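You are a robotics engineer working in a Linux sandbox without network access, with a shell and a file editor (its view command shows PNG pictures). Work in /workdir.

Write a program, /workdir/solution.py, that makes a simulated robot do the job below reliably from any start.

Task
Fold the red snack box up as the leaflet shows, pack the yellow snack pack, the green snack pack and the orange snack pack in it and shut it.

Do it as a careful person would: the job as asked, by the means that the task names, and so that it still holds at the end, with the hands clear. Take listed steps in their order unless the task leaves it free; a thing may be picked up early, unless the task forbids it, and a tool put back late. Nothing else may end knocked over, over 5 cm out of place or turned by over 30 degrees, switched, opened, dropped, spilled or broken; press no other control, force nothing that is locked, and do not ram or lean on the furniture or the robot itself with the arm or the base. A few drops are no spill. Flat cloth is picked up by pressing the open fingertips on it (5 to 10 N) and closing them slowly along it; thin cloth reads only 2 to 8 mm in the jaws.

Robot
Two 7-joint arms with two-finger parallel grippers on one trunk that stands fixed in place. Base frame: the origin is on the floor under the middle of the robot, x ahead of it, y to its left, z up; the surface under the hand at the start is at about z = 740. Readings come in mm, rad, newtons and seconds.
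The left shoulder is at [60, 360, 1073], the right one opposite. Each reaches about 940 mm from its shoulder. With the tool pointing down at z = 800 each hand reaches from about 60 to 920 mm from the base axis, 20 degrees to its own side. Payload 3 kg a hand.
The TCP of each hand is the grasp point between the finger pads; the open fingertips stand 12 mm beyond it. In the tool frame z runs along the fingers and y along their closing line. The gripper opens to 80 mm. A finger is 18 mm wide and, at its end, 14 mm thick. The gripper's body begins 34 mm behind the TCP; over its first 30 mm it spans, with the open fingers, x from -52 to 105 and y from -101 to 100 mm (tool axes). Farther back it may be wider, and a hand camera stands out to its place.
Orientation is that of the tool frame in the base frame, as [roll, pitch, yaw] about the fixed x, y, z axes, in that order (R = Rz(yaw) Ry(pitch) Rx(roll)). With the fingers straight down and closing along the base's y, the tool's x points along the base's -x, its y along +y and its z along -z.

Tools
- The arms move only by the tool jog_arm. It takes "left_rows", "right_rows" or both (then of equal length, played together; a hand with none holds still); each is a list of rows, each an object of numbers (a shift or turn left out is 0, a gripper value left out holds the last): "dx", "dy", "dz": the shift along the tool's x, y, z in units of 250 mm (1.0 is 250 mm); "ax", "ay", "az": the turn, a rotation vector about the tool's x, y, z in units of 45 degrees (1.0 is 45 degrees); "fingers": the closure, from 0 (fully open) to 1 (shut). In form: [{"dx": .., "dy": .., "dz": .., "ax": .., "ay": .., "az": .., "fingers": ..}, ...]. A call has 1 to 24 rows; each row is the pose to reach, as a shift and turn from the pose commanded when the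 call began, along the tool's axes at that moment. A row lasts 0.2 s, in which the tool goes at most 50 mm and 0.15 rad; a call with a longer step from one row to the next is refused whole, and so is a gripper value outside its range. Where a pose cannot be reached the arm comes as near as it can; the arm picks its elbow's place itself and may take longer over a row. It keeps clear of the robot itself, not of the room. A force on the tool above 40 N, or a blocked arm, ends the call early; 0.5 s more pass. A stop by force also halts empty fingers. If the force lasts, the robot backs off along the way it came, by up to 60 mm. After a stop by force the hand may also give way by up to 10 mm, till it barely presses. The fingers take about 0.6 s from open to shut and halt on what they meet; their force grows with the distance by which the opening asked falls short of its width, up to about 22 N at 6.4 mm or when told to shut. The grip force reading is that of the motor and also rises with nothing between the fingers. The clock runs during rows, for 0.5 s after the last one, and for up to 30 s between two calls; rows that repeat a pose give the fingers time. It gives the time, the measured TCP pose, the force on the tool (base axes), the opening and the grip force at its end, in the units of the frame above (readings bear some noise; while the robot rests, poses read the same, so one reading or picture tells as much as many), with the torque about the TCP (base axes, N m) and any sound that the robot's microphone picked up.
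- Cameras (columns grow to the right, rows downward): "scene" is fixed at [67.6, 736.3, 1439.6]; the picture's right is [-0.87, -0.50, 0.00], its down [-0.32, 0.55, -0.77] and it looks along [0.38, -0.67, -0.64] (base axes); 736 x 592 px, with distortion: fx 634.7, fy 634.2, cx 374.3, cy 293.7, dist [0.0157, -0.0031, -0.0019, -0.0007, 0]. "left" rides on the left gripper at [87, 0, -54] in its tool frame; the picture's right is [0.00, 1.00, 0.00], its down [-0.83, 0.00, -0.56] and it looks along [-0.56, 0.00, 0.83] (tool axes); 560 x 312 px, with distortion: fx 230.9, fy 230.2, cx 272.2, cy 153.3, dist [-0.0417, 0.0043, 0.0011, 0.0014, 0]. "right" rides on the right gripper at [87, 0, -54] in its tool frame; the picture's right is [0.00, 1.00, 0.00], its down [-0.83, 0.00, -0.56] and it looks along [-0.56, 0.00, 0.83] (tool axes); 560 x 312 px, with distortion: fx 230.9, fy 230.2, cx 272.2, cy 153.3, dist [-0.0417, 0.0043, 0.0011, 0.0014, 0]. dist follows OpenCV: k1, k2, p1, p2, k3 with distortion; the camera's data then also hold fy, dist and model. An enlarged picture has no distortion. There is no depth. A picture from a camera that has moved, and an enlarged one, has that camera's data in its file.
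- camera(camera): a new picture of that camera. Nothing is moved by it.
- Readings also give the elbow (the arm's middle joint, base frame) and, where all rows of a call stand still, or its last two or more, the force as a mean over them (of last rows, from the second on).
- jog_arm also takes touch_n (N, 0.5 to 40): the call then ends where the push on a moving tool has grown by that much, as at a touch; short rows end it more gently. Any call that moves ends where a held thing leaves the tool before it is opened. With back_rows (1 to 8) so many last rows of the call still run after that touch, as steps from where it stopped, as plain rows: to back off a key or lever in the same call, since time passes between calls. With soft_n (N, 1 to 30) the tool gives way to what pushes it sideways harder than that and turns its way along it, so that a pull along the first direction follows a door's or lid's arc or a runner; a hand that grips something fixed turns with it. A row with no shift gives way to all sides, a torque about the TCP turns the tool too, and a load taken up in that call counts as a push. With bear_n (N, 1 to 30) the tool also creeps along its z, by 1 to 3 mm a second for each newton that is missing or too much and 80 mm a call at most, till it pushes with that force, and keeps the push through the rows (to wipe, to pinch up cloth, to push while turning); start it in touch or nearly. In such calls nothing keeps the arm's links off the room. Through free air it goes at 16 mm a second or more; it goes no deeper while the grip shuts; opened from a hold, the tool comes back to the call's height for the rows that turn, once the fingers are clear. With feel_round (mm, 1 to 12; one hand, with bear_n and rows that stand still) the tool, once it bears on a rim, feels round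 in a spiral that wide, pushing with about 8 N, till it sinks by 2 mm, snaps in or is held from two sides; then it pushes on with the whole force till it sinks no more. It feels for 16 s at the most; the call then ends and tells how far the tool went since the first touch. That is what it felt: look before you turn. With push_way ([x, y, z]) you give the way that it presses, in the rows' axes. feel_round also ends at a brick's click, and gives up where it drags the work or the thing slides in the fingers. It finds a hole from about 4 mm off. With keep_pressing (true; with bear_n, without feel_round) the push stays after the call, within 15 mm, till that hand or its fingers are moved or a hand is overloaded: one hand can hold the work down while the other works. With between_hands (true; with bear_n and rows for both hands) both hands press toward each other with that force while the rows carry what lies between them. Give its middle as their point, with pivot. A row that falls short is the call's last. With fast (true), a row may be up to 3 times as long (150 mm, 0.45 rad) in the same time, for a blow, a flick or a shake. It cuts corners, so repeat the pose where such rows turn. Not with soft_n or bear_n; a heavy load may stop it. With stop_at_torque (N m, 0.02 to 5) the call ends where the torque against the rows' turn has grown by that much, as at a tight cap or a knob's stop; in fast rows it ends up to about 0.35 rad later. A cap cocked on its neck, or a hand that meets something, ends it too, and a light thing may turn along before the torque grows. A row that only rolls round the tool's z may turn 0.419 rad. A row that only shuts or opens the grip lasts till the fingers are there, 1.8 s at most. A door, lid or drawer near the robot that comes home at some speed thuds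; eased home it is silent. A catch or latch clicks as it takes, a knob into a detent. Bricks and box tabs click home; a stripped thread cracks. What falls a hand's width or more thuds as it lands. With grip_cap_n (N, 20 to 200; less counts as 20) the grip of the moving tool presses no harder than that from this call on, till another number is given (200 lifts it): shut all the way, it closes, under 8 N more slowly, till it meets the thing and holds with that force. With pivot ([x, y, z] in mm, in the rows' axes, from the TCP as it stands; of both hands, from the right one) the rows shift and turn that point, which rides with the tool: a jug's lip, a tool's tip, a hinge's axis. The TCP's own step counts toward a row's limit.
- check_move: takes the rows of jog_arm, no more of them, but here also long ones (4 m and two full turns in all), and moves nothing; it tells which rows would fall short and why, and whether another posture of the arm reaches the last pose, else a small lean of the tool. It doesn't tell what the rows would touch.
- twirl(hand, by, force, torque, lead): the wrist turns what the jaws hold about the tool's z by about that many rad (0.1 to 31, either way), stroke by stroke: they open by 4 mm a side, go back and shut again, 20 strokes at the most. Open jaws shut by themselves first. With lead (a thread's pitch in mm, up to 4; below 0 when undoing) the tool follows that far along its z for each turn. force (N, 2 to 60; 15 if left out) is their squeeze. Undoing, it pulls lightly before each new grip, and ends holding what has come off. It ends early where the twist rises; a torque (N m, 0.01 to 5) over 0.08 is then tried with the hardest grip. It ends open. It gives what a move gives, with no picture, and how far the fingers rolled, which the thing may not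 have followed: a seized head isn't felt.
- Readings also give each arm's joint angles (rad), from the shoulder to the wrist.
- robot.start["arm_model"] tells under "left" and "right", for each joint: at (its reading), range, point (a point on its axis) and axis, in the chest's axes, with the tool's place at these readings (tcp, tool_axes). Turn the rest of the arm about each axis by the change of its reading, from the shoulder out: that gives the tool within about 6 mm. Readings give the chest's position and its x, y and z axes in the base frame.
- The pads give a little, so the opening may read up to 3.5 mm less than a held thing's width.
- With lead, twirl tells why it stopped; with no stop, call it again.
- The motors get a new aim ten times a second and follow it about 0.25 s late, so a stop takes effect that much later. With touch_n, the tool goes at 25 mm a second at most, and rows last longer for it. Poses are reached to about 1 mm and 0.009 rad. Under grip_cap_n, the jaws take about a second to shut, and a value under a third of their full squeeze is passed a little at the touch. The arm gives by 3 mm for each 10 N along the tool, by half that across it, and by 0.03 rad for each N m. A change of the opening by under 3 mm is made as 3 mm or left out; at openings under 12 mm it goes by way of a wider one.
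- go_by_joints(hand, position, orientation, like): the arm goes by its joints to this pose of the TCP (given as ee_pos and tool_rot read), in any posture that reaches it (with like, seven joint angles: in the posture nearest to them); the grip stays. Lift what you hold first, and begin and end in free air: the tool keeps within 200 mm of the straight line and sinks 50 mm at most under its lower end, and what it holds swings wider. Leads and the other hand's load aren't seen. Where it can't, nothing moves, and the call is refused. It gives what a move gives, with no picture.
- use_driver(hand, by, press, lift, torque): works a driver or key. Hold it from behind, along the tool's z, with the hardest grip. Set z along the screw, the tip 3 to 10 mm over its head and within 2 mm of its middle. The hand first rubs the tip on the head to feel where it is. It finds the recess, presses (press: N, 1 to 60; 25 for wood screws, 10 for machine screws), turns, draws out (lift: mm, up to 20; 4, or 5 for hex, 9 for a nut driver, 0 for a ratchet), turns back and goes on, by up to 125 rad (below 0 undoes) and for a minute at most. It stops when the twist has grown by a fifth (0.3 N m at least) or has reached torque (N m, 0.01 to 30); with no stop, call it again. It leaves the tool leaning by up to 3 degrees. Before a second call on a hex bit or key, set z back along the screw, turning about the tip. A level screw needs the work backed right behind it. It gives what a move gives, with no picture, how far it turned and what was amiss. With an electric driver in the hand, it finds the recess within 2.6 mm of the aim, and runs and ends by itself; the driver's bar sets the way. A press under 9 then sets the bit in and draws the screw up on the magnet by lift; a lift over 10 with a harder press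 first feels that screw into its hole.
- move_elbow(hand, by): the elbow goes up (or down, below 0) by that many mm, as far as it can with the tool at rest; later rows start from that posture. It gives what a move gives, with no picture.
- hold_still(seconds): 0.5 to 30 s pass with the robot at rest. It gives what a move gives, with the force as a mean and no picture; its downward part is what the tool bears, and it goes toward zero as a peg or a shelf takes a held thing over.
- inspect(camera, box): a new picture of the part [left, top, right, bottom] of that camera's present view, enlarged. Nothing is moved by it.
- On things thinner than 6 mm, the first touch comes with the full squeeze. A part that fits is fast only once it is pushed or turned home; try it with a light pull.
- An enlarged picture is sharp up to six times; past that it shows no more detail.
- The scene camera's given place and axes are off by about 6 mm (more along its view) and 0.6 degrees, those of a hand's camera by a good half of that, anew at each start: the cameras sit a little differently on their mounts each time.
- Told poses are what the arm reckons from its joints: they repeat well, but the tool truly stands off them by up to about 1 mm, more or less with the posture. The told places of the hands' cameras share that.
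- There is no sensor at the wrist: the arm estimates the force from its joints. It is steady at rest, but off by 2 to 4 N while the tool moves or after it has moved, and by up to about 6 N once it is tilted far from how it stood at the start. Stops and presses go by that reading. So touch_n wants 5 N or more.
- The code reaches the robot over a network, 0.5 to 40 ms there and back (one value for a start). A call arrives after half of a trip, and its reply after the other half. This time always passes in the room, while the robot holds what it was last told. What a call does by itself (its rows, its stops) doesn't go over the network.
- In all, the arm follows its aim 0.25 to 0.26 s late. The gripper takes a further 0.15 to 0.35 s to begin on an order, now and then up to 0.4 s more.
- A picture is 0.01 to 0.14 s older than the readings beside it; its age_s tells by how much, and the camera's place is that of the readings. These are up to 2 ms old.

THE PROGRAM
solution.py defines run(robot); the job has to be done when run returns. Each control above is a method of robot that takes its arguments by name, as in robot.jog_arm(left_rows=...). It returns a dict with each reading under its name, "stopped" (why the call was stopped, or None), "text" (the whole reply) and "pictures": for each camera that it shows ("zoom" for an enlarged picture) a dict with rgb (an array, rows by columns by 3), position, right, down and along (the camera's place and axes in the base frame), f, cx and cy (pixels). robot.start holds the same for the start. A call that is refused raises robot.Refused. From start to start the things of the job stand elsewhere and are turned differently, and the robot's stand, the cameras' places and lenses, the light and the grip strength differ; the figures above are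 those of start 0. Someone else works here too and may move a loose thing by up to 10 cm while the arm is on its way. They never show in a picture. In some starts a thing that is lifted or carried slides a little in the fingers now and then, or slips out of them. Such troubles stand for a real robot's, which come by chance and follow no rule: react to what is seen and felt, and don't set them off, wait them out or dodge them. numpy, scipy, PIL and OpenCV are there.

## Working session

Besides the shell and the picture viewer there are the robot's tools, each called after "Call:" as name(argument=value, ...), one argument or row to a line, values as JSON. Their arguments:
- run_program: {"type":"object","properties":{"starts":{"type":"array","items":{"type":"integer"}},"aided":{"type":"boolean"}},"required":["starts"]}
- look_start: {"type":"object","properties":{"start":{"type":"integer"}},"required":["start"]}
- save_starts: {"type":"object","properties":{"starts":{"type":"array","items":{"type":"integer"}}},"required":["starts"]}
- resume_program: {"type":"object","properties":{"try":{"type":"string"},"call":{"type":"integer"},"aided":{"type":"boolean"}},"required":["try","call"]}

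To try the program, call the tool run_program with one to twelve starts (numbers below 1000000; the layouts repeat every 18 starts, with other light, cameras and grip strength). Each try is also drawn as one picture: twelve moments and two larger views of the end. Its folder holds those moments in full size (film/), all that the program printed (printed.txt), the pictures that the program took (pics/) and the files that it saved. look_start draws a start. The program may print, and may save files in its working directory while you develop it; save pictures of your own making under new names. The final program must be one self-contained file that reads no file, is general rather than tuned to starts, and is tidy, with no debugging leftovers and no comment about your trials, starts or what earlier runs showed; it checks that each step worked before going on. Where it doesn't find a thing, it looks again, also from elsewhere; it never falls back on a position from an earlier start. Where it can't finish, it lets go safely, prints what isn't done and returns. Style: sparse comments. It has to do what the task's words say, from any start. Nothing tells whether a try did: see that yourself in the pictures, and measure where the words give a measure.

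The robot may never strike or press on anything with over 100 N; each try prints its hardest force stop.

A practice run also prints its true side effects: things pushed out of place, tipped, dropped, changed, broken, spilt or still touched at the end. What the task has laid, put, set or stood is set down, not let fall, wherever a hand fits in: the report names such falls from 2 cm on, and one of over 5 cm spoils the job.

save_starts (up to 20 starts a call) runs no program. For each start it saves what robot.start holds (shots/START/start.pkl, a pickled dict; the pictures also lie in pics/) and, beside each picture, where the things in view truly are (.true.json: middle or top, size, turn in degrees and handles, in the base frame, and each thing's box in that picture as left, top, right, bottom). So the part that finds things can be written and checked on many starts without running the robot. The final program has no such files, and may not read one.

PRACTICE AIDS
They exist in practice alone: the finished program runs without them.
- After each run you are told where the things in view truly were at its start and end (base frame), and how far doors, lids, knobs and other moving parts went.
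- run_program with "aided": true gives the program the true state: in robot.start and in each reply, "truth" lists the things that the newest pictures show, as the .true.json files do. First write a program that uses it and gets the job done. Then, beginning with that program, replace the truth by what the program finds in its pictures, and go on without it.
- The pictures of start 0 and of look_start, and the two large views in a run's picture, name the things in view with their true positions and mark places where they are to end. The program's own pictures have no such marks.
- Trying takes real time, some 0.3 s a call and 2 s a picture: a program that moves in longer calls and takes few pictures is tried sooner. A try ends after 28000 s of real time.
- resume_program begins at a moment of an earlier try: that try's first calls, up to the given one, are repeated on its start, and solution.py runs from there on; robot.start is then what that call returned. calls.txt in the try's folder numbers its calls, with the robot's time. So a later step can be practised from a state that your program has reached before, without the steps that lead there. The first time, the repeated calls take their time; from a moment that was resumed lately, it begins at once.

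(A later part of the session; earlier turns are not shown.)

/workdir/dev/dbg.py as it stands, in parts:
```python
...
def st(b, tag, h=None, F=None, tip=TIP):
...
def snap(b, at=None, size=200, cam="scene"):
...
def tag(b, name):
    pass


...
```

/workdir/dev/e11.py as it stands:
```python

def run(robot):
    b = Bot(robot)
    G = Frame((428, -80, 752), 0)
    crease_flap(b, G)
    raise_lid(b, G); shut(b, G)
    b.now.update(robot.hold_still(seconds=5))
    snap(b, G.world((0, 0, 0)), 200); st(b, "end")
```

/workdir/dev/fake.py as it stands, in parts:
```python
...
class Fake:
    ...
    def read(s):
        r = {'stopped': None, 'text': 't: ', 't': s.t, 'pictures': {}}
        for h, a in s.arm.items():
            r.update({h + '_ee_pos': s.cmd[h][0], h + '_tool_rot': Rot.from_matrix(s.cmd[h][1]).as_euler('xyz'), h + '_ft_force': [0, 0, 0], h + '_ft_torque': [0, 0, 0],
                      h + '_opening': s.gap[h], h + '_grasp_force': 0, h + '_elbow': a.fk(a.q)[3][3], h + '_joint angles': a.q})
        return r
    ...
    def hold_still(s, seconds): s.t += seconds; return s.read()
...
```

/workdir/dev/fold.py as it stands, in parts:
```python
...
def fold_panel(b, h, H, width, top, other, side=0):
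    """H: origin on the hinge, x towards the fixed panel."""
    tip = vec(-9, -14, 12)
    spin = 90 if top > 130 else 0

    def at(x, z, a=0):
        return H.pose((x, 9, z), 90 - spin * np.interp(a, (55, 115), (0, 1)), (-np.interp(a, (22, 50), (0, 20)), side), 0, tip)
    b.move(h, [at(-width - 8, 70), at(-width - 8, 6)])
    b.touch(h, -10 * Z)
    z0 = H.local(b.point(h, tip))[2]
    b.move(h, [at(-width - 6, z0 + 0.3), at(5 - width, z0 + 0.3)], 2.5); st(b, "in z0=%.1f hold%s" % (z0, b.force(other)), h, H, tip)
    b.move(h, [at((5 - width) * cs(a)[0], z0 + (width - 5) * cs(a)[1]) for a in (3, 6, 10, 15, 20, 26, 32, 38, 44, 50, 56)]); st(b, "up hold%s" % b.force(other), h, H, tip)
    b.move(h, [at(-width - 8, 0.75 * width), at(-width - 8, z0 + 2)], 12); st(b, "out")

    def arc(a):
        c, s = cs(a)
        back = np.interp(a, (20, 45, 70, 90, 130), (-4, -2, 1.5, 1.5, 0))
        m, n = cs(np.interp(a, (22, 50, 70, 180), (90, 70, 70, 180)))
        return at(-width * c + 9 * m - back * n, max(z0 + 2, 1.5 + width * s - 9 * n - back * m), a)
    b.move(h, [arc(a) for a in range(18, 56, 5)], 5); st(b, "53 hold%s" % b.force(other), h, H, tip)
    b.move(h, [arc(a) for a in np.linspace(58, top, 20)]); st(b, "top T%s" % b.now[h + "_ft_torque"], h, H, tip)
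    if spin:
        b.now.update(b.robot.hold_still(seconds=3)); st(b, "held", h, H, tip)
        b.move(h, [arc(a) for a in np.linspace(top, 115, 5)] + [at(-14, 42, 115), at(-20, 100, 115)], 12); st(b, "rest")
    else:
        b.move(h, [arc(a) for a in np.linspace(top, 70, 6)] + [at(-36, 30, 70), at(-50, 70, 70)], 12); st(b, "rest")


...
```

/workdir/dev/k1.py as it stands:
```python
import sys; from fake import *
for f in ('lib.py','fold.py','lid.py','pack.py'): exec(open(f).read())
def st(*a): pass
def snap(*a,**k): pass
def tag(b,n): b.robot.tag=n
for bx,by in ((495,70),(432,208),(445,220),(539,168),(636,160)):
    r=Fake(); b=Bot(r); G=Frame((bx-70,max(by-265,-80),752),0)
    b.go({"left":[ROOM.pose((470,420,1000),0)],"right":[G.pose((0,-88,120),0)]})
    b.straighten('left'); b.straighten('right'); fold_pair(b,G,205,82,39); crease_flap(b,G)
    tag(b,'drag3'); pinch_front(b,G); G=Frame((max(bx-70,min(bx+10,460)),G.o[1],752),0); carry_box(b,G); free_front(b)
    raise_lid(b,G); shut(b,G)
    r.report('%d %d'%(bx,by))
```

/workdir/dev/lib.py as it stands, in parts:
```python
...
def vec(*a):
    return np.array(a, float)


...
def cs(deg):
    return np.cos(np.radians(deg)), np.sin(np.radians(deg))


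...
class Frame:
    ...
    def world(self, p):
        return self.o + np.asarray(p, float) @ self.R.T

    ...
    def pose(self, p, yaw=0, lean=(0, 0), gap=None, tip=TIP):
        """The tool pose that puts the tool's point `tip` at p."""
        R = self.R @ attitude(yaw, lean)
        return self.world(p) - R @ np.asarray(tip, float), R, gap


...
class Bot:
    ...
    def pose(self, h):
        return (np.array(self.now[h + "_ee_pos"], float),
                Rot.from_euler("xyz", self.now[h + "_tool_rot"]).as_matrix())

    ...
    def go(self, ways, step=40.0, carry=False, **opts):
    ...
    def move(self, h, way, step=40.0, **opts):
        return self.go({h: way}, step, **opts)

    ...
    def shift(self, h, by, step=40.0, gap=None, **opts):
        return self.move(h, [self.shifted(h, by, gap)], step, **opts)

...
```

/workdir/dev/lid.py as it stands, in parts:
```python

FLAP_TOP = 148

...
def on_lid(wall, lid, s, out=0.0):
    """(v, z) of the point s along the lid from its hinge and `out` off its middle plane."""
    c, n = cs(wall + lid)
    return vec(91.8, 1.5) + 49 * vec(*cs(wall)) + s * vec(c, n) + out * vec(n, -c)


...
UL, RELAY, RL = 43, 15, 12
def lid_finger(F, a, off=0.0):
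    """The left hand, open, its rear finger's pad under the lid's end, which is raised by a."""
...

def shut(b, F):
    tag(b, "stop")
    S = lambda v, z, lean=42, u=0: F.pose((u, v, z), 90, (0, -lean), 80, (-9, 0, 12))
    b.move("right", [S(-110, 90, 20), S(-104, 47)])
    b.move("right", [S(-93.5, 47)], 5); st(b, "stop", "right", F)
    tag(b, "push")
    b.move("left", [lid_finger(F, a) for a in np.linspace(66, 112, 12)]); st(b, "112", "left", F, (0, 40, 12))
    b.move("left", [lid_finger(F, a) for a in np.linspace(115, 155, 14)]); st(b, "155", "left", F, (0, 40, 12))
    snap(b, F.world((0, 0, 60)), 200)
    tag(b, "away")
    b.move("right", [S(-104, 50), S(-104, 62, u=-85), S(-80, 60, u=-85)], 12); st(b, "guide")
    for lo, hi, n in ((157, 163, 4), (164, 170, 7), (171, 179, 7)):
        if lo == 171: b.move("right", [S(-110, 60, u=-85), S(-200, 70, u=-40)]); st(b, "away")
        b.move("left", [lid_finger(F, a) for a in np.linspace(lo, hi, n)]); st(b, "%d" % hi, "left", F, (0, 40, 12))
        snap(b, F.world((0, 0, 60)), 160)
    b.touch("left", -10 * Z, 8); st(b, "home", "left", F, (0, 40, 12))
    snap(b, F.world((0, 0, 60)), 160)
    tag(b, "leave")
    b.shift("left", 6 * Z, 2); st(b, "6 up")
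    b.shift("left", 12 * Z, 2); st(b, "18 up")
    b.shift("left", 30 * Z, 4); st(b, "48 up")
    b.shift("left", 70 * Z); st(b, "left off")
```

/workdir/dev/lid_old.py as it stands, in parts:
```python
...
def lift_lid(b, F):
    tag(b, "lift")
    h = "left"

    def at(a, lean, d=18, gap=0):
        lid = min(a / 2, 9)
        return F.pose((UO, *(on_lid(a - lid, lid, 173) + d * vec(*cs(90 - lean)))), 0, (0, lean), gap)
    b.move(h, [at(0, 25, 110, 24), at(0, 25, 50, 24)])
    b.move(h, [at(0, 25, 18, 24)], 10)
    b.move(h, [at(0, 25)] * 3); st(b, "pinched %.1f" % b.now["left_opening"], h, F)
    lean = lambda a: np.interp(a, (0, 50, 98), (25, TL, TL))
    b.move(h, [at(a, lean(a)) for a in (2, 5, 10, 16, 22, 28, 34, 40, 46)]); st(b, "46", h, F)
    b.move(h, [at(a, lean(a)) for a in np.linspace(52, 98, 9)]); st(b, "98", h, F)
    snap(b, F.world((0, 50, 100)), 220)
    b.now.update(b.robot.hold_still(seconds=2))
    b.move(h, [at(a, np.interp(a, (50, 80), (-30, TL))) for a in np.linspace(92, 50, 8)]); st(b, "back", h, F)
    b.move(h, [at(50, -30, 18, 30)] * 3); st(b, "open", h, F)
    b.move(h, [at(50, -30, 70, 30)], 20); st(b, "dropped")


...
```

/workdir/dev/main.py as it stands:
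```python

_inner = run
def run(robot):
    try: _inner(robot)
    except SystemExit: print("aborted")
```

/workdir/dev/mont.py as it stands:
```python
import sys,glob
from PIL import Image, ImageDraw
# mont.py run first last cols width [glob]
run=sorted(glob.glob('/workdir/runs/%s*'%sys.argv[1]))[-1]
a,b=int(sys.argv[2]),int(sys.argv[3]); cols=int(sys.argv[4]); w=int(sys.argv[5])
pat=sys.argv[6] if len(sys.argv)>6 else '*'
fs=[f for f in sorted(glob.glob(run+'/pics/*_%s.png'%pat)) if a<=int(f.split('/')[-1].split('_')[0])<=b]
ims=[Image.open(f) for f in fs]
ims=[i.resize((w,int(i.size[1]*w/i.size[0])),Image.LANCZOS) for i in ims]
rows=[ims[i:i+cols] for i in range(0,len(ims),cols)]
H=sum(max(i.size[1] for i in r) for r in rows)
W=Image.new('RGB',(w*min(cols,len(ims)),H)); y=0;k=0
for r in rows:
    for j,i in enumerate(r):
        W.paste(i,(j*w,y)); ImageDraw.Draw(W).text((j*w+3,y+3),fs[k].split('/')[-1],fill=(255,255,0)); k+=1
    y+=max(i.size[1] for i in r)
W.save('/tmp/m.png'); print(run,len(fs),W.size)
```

Call:
resume_program(
  try="039_start4",
  call=209,
  aided=true,
)

```text
start 4: the program ran to its end; ended at 512 s after 59 calls; force stops 0; side effects: order flap is still touched; picture: runs/049_start4/film.png
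truly, at the start (base frame, mm): red snack box middle [495.0, 63.0, 753.0], turned 0.0 degrees; yellow snack pack middle [547.0, -252.0, 762.0], turned 86.0 degrees; red snack box inside top [495.0, 65.0, 755.0], turned 0.0 degrees; green snack pack middle [651.0, -264.0, 762.0], turned 78.0 degrees; orange snack pack middle [365.0, -304.0, 762.0], turned 155.0 degrees; red snack box left side middle [384.0, 63.0, 753.0], turned to 0.0 degrees (shut 90.0, open 0.0); order box board middle [495.0, 70.0, 746.0], turned -90.0 degrees; red snack box left back ear middle [384.0, 179.0, 753.0], turned to 0.0 degrees (shut 90.0, open 0.0); red snack box left front ear middle [384.0, -54.0, 753.0], turned to -0.0 degrees (shut 90.0, open 0.0); red snack box inner wall middle [495.0, -108.0, 753.0], turned to 0.0 degrees (shut 90.0, open 0.0); red snack box back wall middle [495.0, 180.0, 753.0], turned to -0.0 degrees (shut 90.0, open 0.0); red snack box front wall middle [495.0, -53.0, 753.0], turned to -0.0 degrees (shut 90.0, open 0.0); red snack box wall top middle [495.0, -81.0, 753.0], turned to -0.0 degrees (shut 90.0, open 0.0); red snack box right side middle [606.0, 64.0, 753.0], turned to 0.0 degrees (shut 90.0, open 0.0); red snack box left lid wing middle [394.0, 294.0, 753.0], turned to 0.0 degrees (shut 90.0, open 0.0); red snack box right back ear middle [606.0, 179.0, 753.0], turned to 0.0 degrees (shut 90.0, open 0.0)
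truly, at the end (base frame, mm): red snack box middle [432.0, -75.0, 753.0], turned -3.0 degrees; yellow snack pack middle [430.0, -118.0, 765.0], turned -3.0 degrees; red snack box inside top [432.0, -74.0, 755.0], turned -3.0 degrees; green snack pack middle [432.0, -76.0, 765.0], turned -3.0 degrees; orange snack pack middle [435.0, -29.0, 765.0], turned 176.0 degrees; red snack box lid flap middle [430.0, -121.0, 921.0], turned to 36.7 degrees (shut 90.0, open 0.0); red snack box wall top middle [427.0, -164.0, 802.0], turned to 92.1 degrees (shut 90.0, open 0.0); red snack box front wall middle [427.0, -167.0, 778.0], turned to 89.4 degrees (shut 90.0, open 0.0); red snack box inner wall middle [428.0, -160.0, 778.0], turned to 87.0 degrees (shut 90.0, open 0.0); red snack box right lid wing middle [514.0, -57.0, 848.0], turned to 93.6 degrees (shut 90.0, open 0.0); red snack box lid middle [434.0, -38.0, 860.0], turned to 58.9 degrees (shut 90.0, open 0.0); red snack box left lid wing middle [352.0, -49.0, 848.0], turned to 90.5 degrees (shut 90.0, open 0.0); red snack box right side middle [519.0, -80.0, 778.0], turned to 89.8 degrees (shut 90.0, open 0.0); red snack box left side middle [346.0, -71.0, 778.0], turned to 89.9 degrees (shut 90.0, open 0.0); red snack box right back ear middle [496.0, 10.0, 778.0], turned to 88.9 degrees (shut 90.0, open 0.0); red snack box back wall middle [437.0, 21.0, 778.0], turned to 78.4 degrees (shut 90.0, open 0.0)
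truly, parts that move: red snack box left side turns from 90 (shut) to 0 (open) degrees: 0 at the start, 0 to 89.9 on the way, 89.9 at the end; red snack box left back ear turns from 90 (shut) to 0 (open) degrees: 0 at the start, 0 to 90 on the way, 90 at the end; red snack box left front ear turns from 90 (shut) to 0 (open) degrees: -0 at the start, -0 to 89.6 on the way, 89.6 at the end; red snack box inner wall turns from 90 (shut) to 0 (open) degrees: 0 at the start, 0 to 87.2 on the way, 87 at the end; red snack box back wall turns from 90 (shut) to 0 (open) degrees: -0 at the start, -0 to 90.5 on the way, 78.4 at the end; red snack box front wall turns from 90 (shut) to 0 (open) degrees: -0 at the start, -0 to 89.5 on the way, 89.4 at the end; red snack box wall top turns from 90 (shut) to 0 (open) degrees: -0 at the start, -0 to 93.4 on the way, 92.1 at the end; red snack box right side turns from 90 (shut) to 0 (open) degrees: 0 at the start, 0 to 89.9 on the way, 89.8 at the end
ld[-5.3 -5.3 22.8] t=419 [-39.9   9.6   0.6] F[ 1.1 14.6 -0.4] box 428,-79,753 y0 t0 nS=90 fS=90 nBE=89 fBE=89 IW=86 nW=92 fW=94
up hold[-4.3 -5.7 21.9] t=422 [-23.6   9.8  31.2] F[-3.4 12.5  7.7] box 428,-80,753 y0 t0 FL=52
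out t=424 box 428,-79,753 y0 t0 FL=22
53 hold[-4.2 -5.2 22. ] t=426 [-20.6   9.   23.4] F[-1.1  1.1 -4.5] box 428,-79,753 y0 t0 FL=55
   elbow t=431 left swing 29 at [ 263.  478. 1300.]
top T[0.07, -0.15, 0.02] t=431 [24.5 10.2 18.2] F[-1.2  2.3  4.1] box 428,-79,753 y0 t0 FL=159
held t=434 [24.5 10.3 18.2] F[-0.7  2.1  3.8] box 428,-79,753 y0 t0 
rest t=437 box 429,-79,753 y0 t0 FL=91
   ! t=438.6 right off by [ -0.1   0.4 -11.6] F [ 0.1 -0.4 -0.8]
   elbow t=446 left swing 1 at [ 157.  380. 1384.]
pinched 3.0 t=449 [-82.  236.1  24. ] F[-0.4  0.6  1.5] box 428,-79,753 y0 t0 nW=90
   elbow t=451 right swing 13 at [ 237. -212. 1304.]
lifted t=451 [-82.2 226.9  53.7] F[-0.7  1.8 -0.8] box 428,-79,754 y0 t0 BW=8 LID=7
under t=454 [ 43.3 295.4  42.8] F[-0.1  1.4 -2.5] box 428,-79,754 y0 t0 
let go t=456 box 428,-80,753 y0 t0 WT=93
anchored t=463 box 428,-79,753 y0 t0 
60 t=466 [ 42.5 202.7 174.8] F[-1.3  1.3 -2.3] box 427,-79,754 y0 t1 BW=47 LID=13
112 t=470 [ 43.2  39.  187.4] F[-2.2  0.2 -0.8] box 427,-79,753 y0 t0 BW=90 LID=22
62 t=476 [ 42.3 195.9 178.1] F[-3.  -0.8 -1. ] box 427,-79,754 y0 t0 FW=90 BW=53 LID=10
free t=478 box 427,-79,753 y0 t0 
stop t=483 [  0.4 -99.4  39.8] F[-0.6 -1.1 -1.7] box 427,-79,753 y0 t0  bw~53
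112 t=486 [ 43.1  39.  187. ] F[-2.9 -1.2 -0.6] box 427,-79,753 y0 t0 BW=90 LID=21
   elbow t=489 left swing 21 at [ 286.  302. 1302.]
155 t=489 [ 44.4 -35.8 119.7] F[-1.3  1.2 -0.9] box 428,-79,753 y-1 t0 LID=65
guide t=492 box 429,-77,753 y-1 t0 nFE=90 bw~91
163 t=494 [ 44.  -43.8 101.6] F[-2.8  0.   1.2] box 429,-77,753 y-1 t0 LID=72 bw~91
170 t=496 [ 46.2 -46.1  93. ] F[-3.9  5.9 18.8] box 431,-75,755 y-3 t1 LID=75 FL=82 bw~90
away t=497 box 432,-75,753 y-3 t0 LID=79 FL=72 bw~90
   elbow t=499 left swing 1 at [ 230.  185. 1290.]
179 t=499 [ 44.5 -52.7  63.7] F[-3.8  0.6  6.1] box 432,-75,753 y-3 t0 LID=87 FL=30 bw~91
home t=501 [ 44.6 -51.9  60.4] F[-3.8 -1.6  6.5] box 432,-75,753 y-3 t0 LID=89 FL=7 bw~90
6 up t=502 box 432,-75,753 y-3 t0 LID=87 FL=28 bw~90
18 up t=504 box 432,-75,753 y-3 t0 LID=83 FL=30 bw~90
48 up t=506 box 432,-75,753 y-3 t0 LID=75 bw~86
left off t=507 box 432,-75,753 y-3 t0 LID=59 FL=35 bw~79
end t=512 box 432,-75,753 y-3 t0 nS=90 fS=90 fBE=89 FW=89 WT=92 IW=87 BW=78 LID=59 nW=90 fW=94 FL=37
```

```bash
cd /workdir && python3 dev/mont.py 049 0 400 4 450 zoom; grep -n "" runs/049_start4/calls.txt | tail -22
```

```text
/workdir/runs/049_start4 8 (1800, 720)
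247:247 478.2 s jog_arm
248:248 481.9 s jog_arm
249:249 483.1 s jog_arm
250:250 486.0 s jog_arm
251:251 489.3 s jog_arm
252:252 489.4 s inspect
253:253 492.4 s jog_arm
254:254 493.7 s jog_arm
255:255 493.8 s inspect
256:256 495.7 s jog_arm
257:257 495.7 s inspect
258:258 497.2 s jog_arm
259:259 499.1 s jog_arm
260:260 499.1 s inspect
261:261 500.9 s jog_arm
262:262 500.9 s inspect
263:263 502.1 s jog_arm
264:264 503.8 s jog_arm
265:265 505.9 s jog_arm
266:266 506.8 s jog_arm
267:267 512.4 s hold_still
268:268 512.4 s inspect
```

View /tmp/m.png

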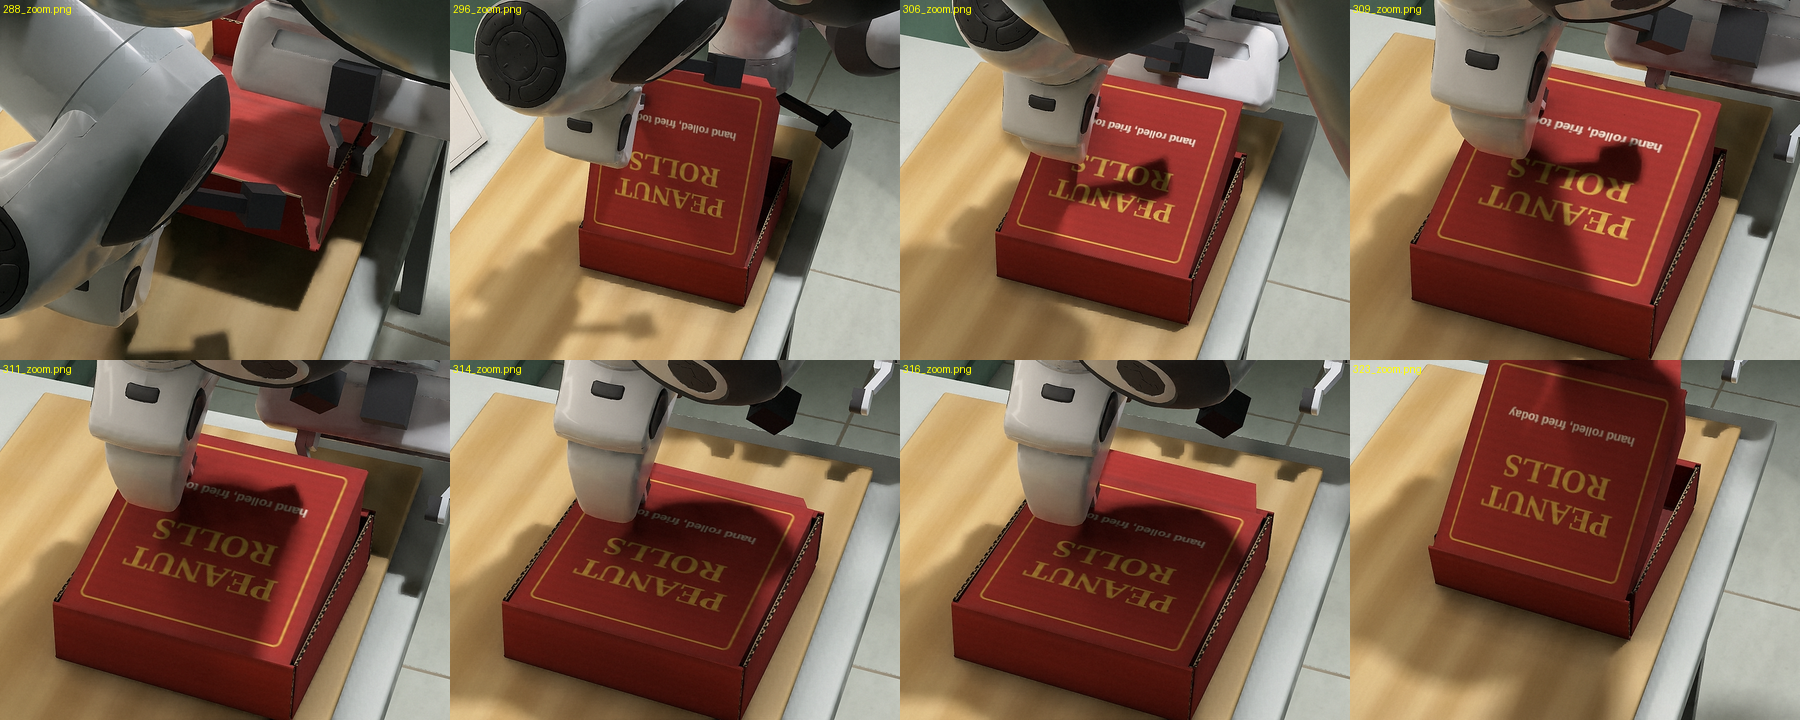

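```bash
cd /workdir/dev
python3 - <<'E'
s=open('lid.py').read()
s=s.replace("FLAP_TOP = 148","FLAP_TOP = 130")
s=s[:s.index("def shut")]+'''def straddle(F, lid, back=0.0, wall=True):
    """The left hand with its front finger on the lid and its rear one behind the back wall."""
    e = 90 - lid
    depth = (on_lid(90, lid, 0, 1.5) - (93.3, 38)) @ vec(*cs(e))[::-1]
    tilt = np.degrees(np.arcsin(depth / 80))
    p = vec(93.3, 38) + 80 * vec(-cs(e + tilt)[0], cs(e + tilt)[1]) + back * vec(cs(e)[0], -cs(e)[1])
    return F.pose((UL, *p), 0, (0, e + (tilt if wall else -2)), 80, (0, -40, 12))


def shut(b, F):
    tag(b, "stop")
    S = lambda v, z, lean=42, gap=80: F.pose((0, v, z), 90, (0, -lean), gap, (-9, 0, 12))
    LB, LA, RE = (0, 54, 12), (0, -40, 12), (-9, 0, 12)
    b.move("right", [S(-110, 90, 20), S(-104, 47)])
    b.move("right", [S(-93.5, 47)], 5); st(b, "stop", "right", F, RE)
    tag(b, "push")
    b.move("left", [lid_finger(F, a) for a in np.linspace(66, 112, 12)]); st(b, "112", "left", F, LB)
    b.move("left", [lid_finger(F, a) for a in np.linspace(115, 135, 7)]); st(b, "135", "left", F, LB)
    tag(b, "slide")
    slide = lambda k: F.pose((UL, *on_lid(90, 45 + 17 * k, 132 - 72 * k, 1.5)), 0, (0, 66 - 38 * k), 80, LB)
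    b.move("left", [slide(k) for k in np.linspace(0.1, 1, 10)]); st(b, "slid", "left", F, LB)
    b.move("left", [straddle(F, 62, -78, False), straddle(F, 66, 12, False)], 10); st(b, "slid 2", "left", F, LA)
    b.move("left", [straddle(F, 67, 12), straddle(F, 68)], 4); st(b, "straddle", "left", F, LA)
    snap(b, F.world((0, 0, 60)), 200)
    tag(b, "tuck")
    b.move("right", [S(-112, 52), S(-112, 90, 20), S(-100, 90, 20)], 20)
    b.move("right", [S(-88, 89, 20), S(-72, 84, 20)], 3); st(b, "flap in", "right", F, RE)
    snap(b, cam="right")
    steps = np.linspace(69, 83, 15)
    b.go({"left": [straddle(F, a) for a in steps[:8]], "right": [S(np.interp(a, (68, 76), (-72, -75)), np.interp(a, (68, 76), (84, 61)), 20) for a in steps[:8]]}); st(b, "76", "right", F, RE)
    b.go({"left": [straddle(F, a) for a in steps[8:]], "right": [S(np.interp(a, (79, 83), (-75, -78)), 61, 20) for a in steps[8:]]}); st(b, "83", "right", F, RE)
    snap(b, cam="right")
    tag(b, "home")
    b.move("right", [S(-100, 63, 20), S(-130, 110, 20)], 15); st(b, "away")
    b.move("left", [straddle(F, a) for a in np.linspace(84, 94, 11)]); st(b, "94", "left", F, LA)
    snap(b, F.world((0, 0, 60)), 160)
    tag(b, "leave")
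    b.shift("left", F.R @ vec(0, 1, 8), 2); st(b, "8 up")
    b.shift("left", F.R @ vec(0, 10, 25), 4); st(b, "33 up")
    b.shift("left", F.R @ vec(0, 120, 100)); st(b, "left off")
    for k in range(2):
        b.now.update(b.robot.hold_still(seconds=15)); st(b, "wait")
'''
open('lid.py','w').write(s)
s=open('fold.py').read()
s=s.replace('''    else:
        b.move(h, [arc(a) for a in np.linspace(top, 70, 6)]''','''    else:
        b.now.update(b.robot.hold_still(seconds=2))
        b.move(h, [arc(a) for a in np.linspace(top, 70, 6)]''')
open('fold.py','w').write(s)
E
python3 k1.py; ./build.sh lib.py dbg.py fold.py lid.py pack.py e11.py main.py
```

```text
495 70 ok
432 208 [flap: L q4 10]
445 220 ok
539 168 ok
636 160 ok
```

Call:
resume_program(
  try="039_start4",
  call=209,
  aided=true,
)

```text
start 4: the program ran to its end; ended at 547 s after 62 calls; force stops 0; side effects: none; picture: runs/050_start4/film.png
truly, at the start (base frame, mm): red snack box middle [495.0, 63.0, 753.0], turned 0.0 degrees; yellow snack pack middle [547.0, -252.0, 762.0], turned 86.0 degrees; red snack box inside top [495.0, 65.0, 755.0], turned 0.0 degrees; green snack pack middle [651.0, -264.0, 762.0], turned 78.0 degrees; orange snack pack middle [365.0, -304.0, 762.0], turned 155.0 degrees; red snack box left side middle [384.0, 63.0, 753.0], turned to 0.0 degrees (shut 90.0, open 0.0); order box board middle [495.0, 70.0, 746.0], turned -90.0 degrees; red snack box left back ear middle [384.0, 179.0, 753.0], turned to 0.0 degrees (shut 90.0, open 0.0); red snack box left front ear middle [384.0, -54.0, 753.0], turned to -0.0 degrees (shut 90.0, open 0.0); red snack box inner wall middle [495.0, -108.0, 753.0], turned to 0.0 degrees (shut 90.0, open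 0.0); red snack box back wall middle [495.0, 180.0, 753.0], turned to -0.0 degrees (shut 90.0, open 0.0); red snack box front wall middle [495.0, -53.0, 753.0], turned to -0.0 degrees (shut 90.0, open 0.0); red snack box wall top middle [495.0, -81.0, 753.0], turned to -0.0 degrees (shut 90.0, open 0.0); red snack box right side middle [606.0, 64.0, 753.0], turned to 0.0 degrees (shut 90.0, open 0.0); red snack box left lid wing middle [394.0, 294.0, 753.0], turned to 0.0 degrees (shut 90.0, open 0.0); red snack box right back ear middle [606.0, 179.0, 753.0], turned to 0.0 degrees (shut 90.0, open 0.0)
truly, at the end (base frame, mm): red snack box middle [429.0, -80.0, 753.0], turned -1.0 degrees; yellow snack pack middle [429.0, -123.0, 765.0], turned -1.0 degrees; red snack box inside top [429.0, -79.0, 755.0], turned -1.0 degrees; green snack pack middle [430.0, -81.0, 765.0], turned -1.0 degrees; orange snack pack middle [430.0, -34.0, 765.0], turned 179.0 degrees; red snack box wall top middle [428.0, -169.0, 802.0], turned to 92.4 degrees (shut 90.0, open 0.0); red snack box front wall middle [428.0, -172.0, 778.0], turned to 89.4 degrees (shut 90.0, open 0.0); red snack box inner wall middle [428.0, -165.0, 778.0], turned to 86.7 degrees (shut 90.0, open 0.0); red snack box lid flap middle [428.0, -161.0, 776.0], turned to 85.6 degrees (shut 90.0, open 0.0); red snack box left front ear middle [371.0, -168.0, 778.0], turned to 89.6 degrees (shut 90.0, open 0.0); red snack box lid middle [429.0, -74.0, 799.0], turned to 94.2 degrees (shut 90.0, open 0.0); red snack box right lid wing middle [510.0, -77.0, 780.0], turned to 93.8 degrees (shut 90.0, open 0.0); red snack box right side middle [516.0, -81.0, 778.0], turned to 89.8 degrees (shut 90.0, open 0.0); red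 snack box right back ear middle [489.0, 8.0, 778.0], turned to 89.5 degrees (shut 90.0, open 0.0); red snack box left side middle [343.0, -79.0, 778.0], turned to 89.9 degrees (shut 90.0, open 0.0); red snack box left lid wing middle [347.0, -75.0, 780.0], turned to 90.3 degrees (shut 90.0, open 0.0)
truly, parts that move: red snack box left side turns from 90 (shut) to 0 (open) degrees: 0 at the start, 0 to 89.9 on the way, 89.9 at the end; red snack box left back ear turns from 90 (shut) to 0 (open) degrees: 0 at the start, 0 to 90 on the way, 89.5 at the end; red snack box left front ear turns from 90 (shut) to 0 (open) degrees: -0 at the start, -0 to 89.6 on the way, 89.6 at the end; red snack box inner wall turns from 90 (shut) to 0 (open) degrees: 0 at the start, 0 to 86.9 on the way, 86.7 at the end; red snack box back wall turns from 90 (shut) to 0 (open) degrees: -0 at the start, -0 to 90.5 on the way, 88 at the end; red snack box front wall turns from 90 (shut) to 0 (open) degrees: -0 at the start, -0 to 89.5 on the way, 89.4 at the end; red snack box wall top turns from 90 (shut) to 0 (open) degrees: -0 at the start, -0 to 93.6 on the way, 92.4 at the end; red snack box right side turns from 90 (shut) to 0 (open) degrees: 0 at the start, 0 to 89.9 on the way, 89.8 at the end
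   elbow t=404 right swing -20 at [  82. -192. 1352.]
in z0=0.4 hold[-6.2 -6.  21.8] t=419 [-39.2   9.1   0.6] F[-1.9 13.3  2.5] box 428,-80,753 y0 t0 nS=90 fS=90 nBE=89 fBE=89 IW=86 nW=92 fW=94
up hold[-5.3 -6.1 21.1] t=422 [-23.1   9.3  31.2] F[-1.3 11.8  6.7] box 428,-80,753 y0 t0 FL=51
out t=424 box 428,-80,753 y0 t0 FL=22
53 hold[-5.5 -6.2 21.4] t=426 [-20.7   8.8  24. ] F[ 0.5  0.9 -4.6] box 428,-80,753 y0 t0 FL=55
top T[0.03, -0.27, 0.07] t=431 [18.6  8.7 25.3] F[-3.1  0.9  4.7] box 428,-80,753 y0 t0 FL=129
rest t=436 box 428,-79,753 y0 t0 FL=72
pinched 3.0 t=445 [-82.1 235.8  23.4] F[-0.3 -0.1  0. ] box 428,-79,753 y0 t0 nW=90
   elbow t=447 right swing 13 at [ 238. -213. 1304.]
lifted t=447 [-82.3 225.9  53.3] F[-0.4  2.1 -2.2] box 428,-80,754 y0 t0 BW=7 LID=8
under t=450 [ 42.6 296.1  43.2] F[-1.3  0.7 -2.5] box 428,-80,754 y0 t0 
let go t=453 box 428,-81,754 y0 t0 WT=93
anchored t=459 box 428,-79,754 y0 t0 
60 t=463 [ 41.8 203.  174.7] F[-1.4  0.9 -2.7] box 428,-79,754 y0 t0 BW=47 LID=13
112 t=466 [ 41.4  38.6 186. ] F[-1.   2.7 -1.1] box 428,-79,753 y0 t0 BW=90 LID=22
62 t=473 [ 42.  196.1 177.9] F[-2.7 -0.2 -1.2] box 428,-79,754 y0 t0 FW=90 BW=53 LID=10
free t=475 box 428,-79,753 y0 t0 
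stop t=480 [ -0.3 -93.8  45.2] F[-0.5 -0.2  1. ] box 428,-79,753 y0 t0  bw~53
112 t=483 [ 41.5  45.7 174.2] F[-3.1  4.1 -0.2] box 428,-80,753 y0 t0 BW=90 LID=21
   elbow t=485 left swing 22 at [ 270.  355. 1323.]
135 t=485 [ 41.5  -0.1 144.4] F[-0.5  1.9 -0.8] box 428,-80,753 y-1 t0 LID=44
slid t=487 [41.8 39.8 80.1] F[-1.5 -1.2 -0.1] box 428,-79,753 y-1 t0 LID=62
slid 2 t=490 [41.9 36.9 77. ] F[-0.8 -0.3  0. ] box 428,-79,753 y-1 t0 LID=66
straddle t=492 [42.1 25.3 79.9] F[-0.1  1.9 -0.1] box 428,-80,753 y-1 t0 
flap in t=496 [ -0.1 -71.6  82.9] F[-1.5 -2.9 -0.7] box 428,-80,753 y-1 t0 nFE=90 FL=110
76 t=498 [ -0.2 -75.6  59.8] F[-0.4 -2.3  0.6] box 429,-80,753 y-1 t0 LID=76 FL=108
   elbow t=500 left swing 2 at [ 232.  236. 1322.]
83 t=500 [  0.1 -78.6  59.6] F[-0.6 -3.2 -0.8] box 429,-79,753 y0 t0 BW=89 LID=84 FL=103
away t=502 box 429,-80,753 y0 t0 FL=94
94 t=504 [42.2 13.9 49. ] F[-1.1 -1.2  4. ] box 429,-80,753 y-1 t0 LID=93 FL=87
8 up t=506 box 429,-80,753 y-1 t0 
33 up t=508 box 429,-80,753 y-1 t0 
left off t=510 box 429,-80,753 y-1 t0  bw~88
wait t=526 box 429,-80,753 y-1 t0  bw~88
wait t=541 box 429,-80,753 y-1 t0  bw~88
end t=546 box 429,-80,753 y-1 t0 nS=90 fS=90 nFE=90 fBE=90 FW=89 WT=92 IW=87 LID=94 nW=90 fW=94 FL=86 bw~88
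```

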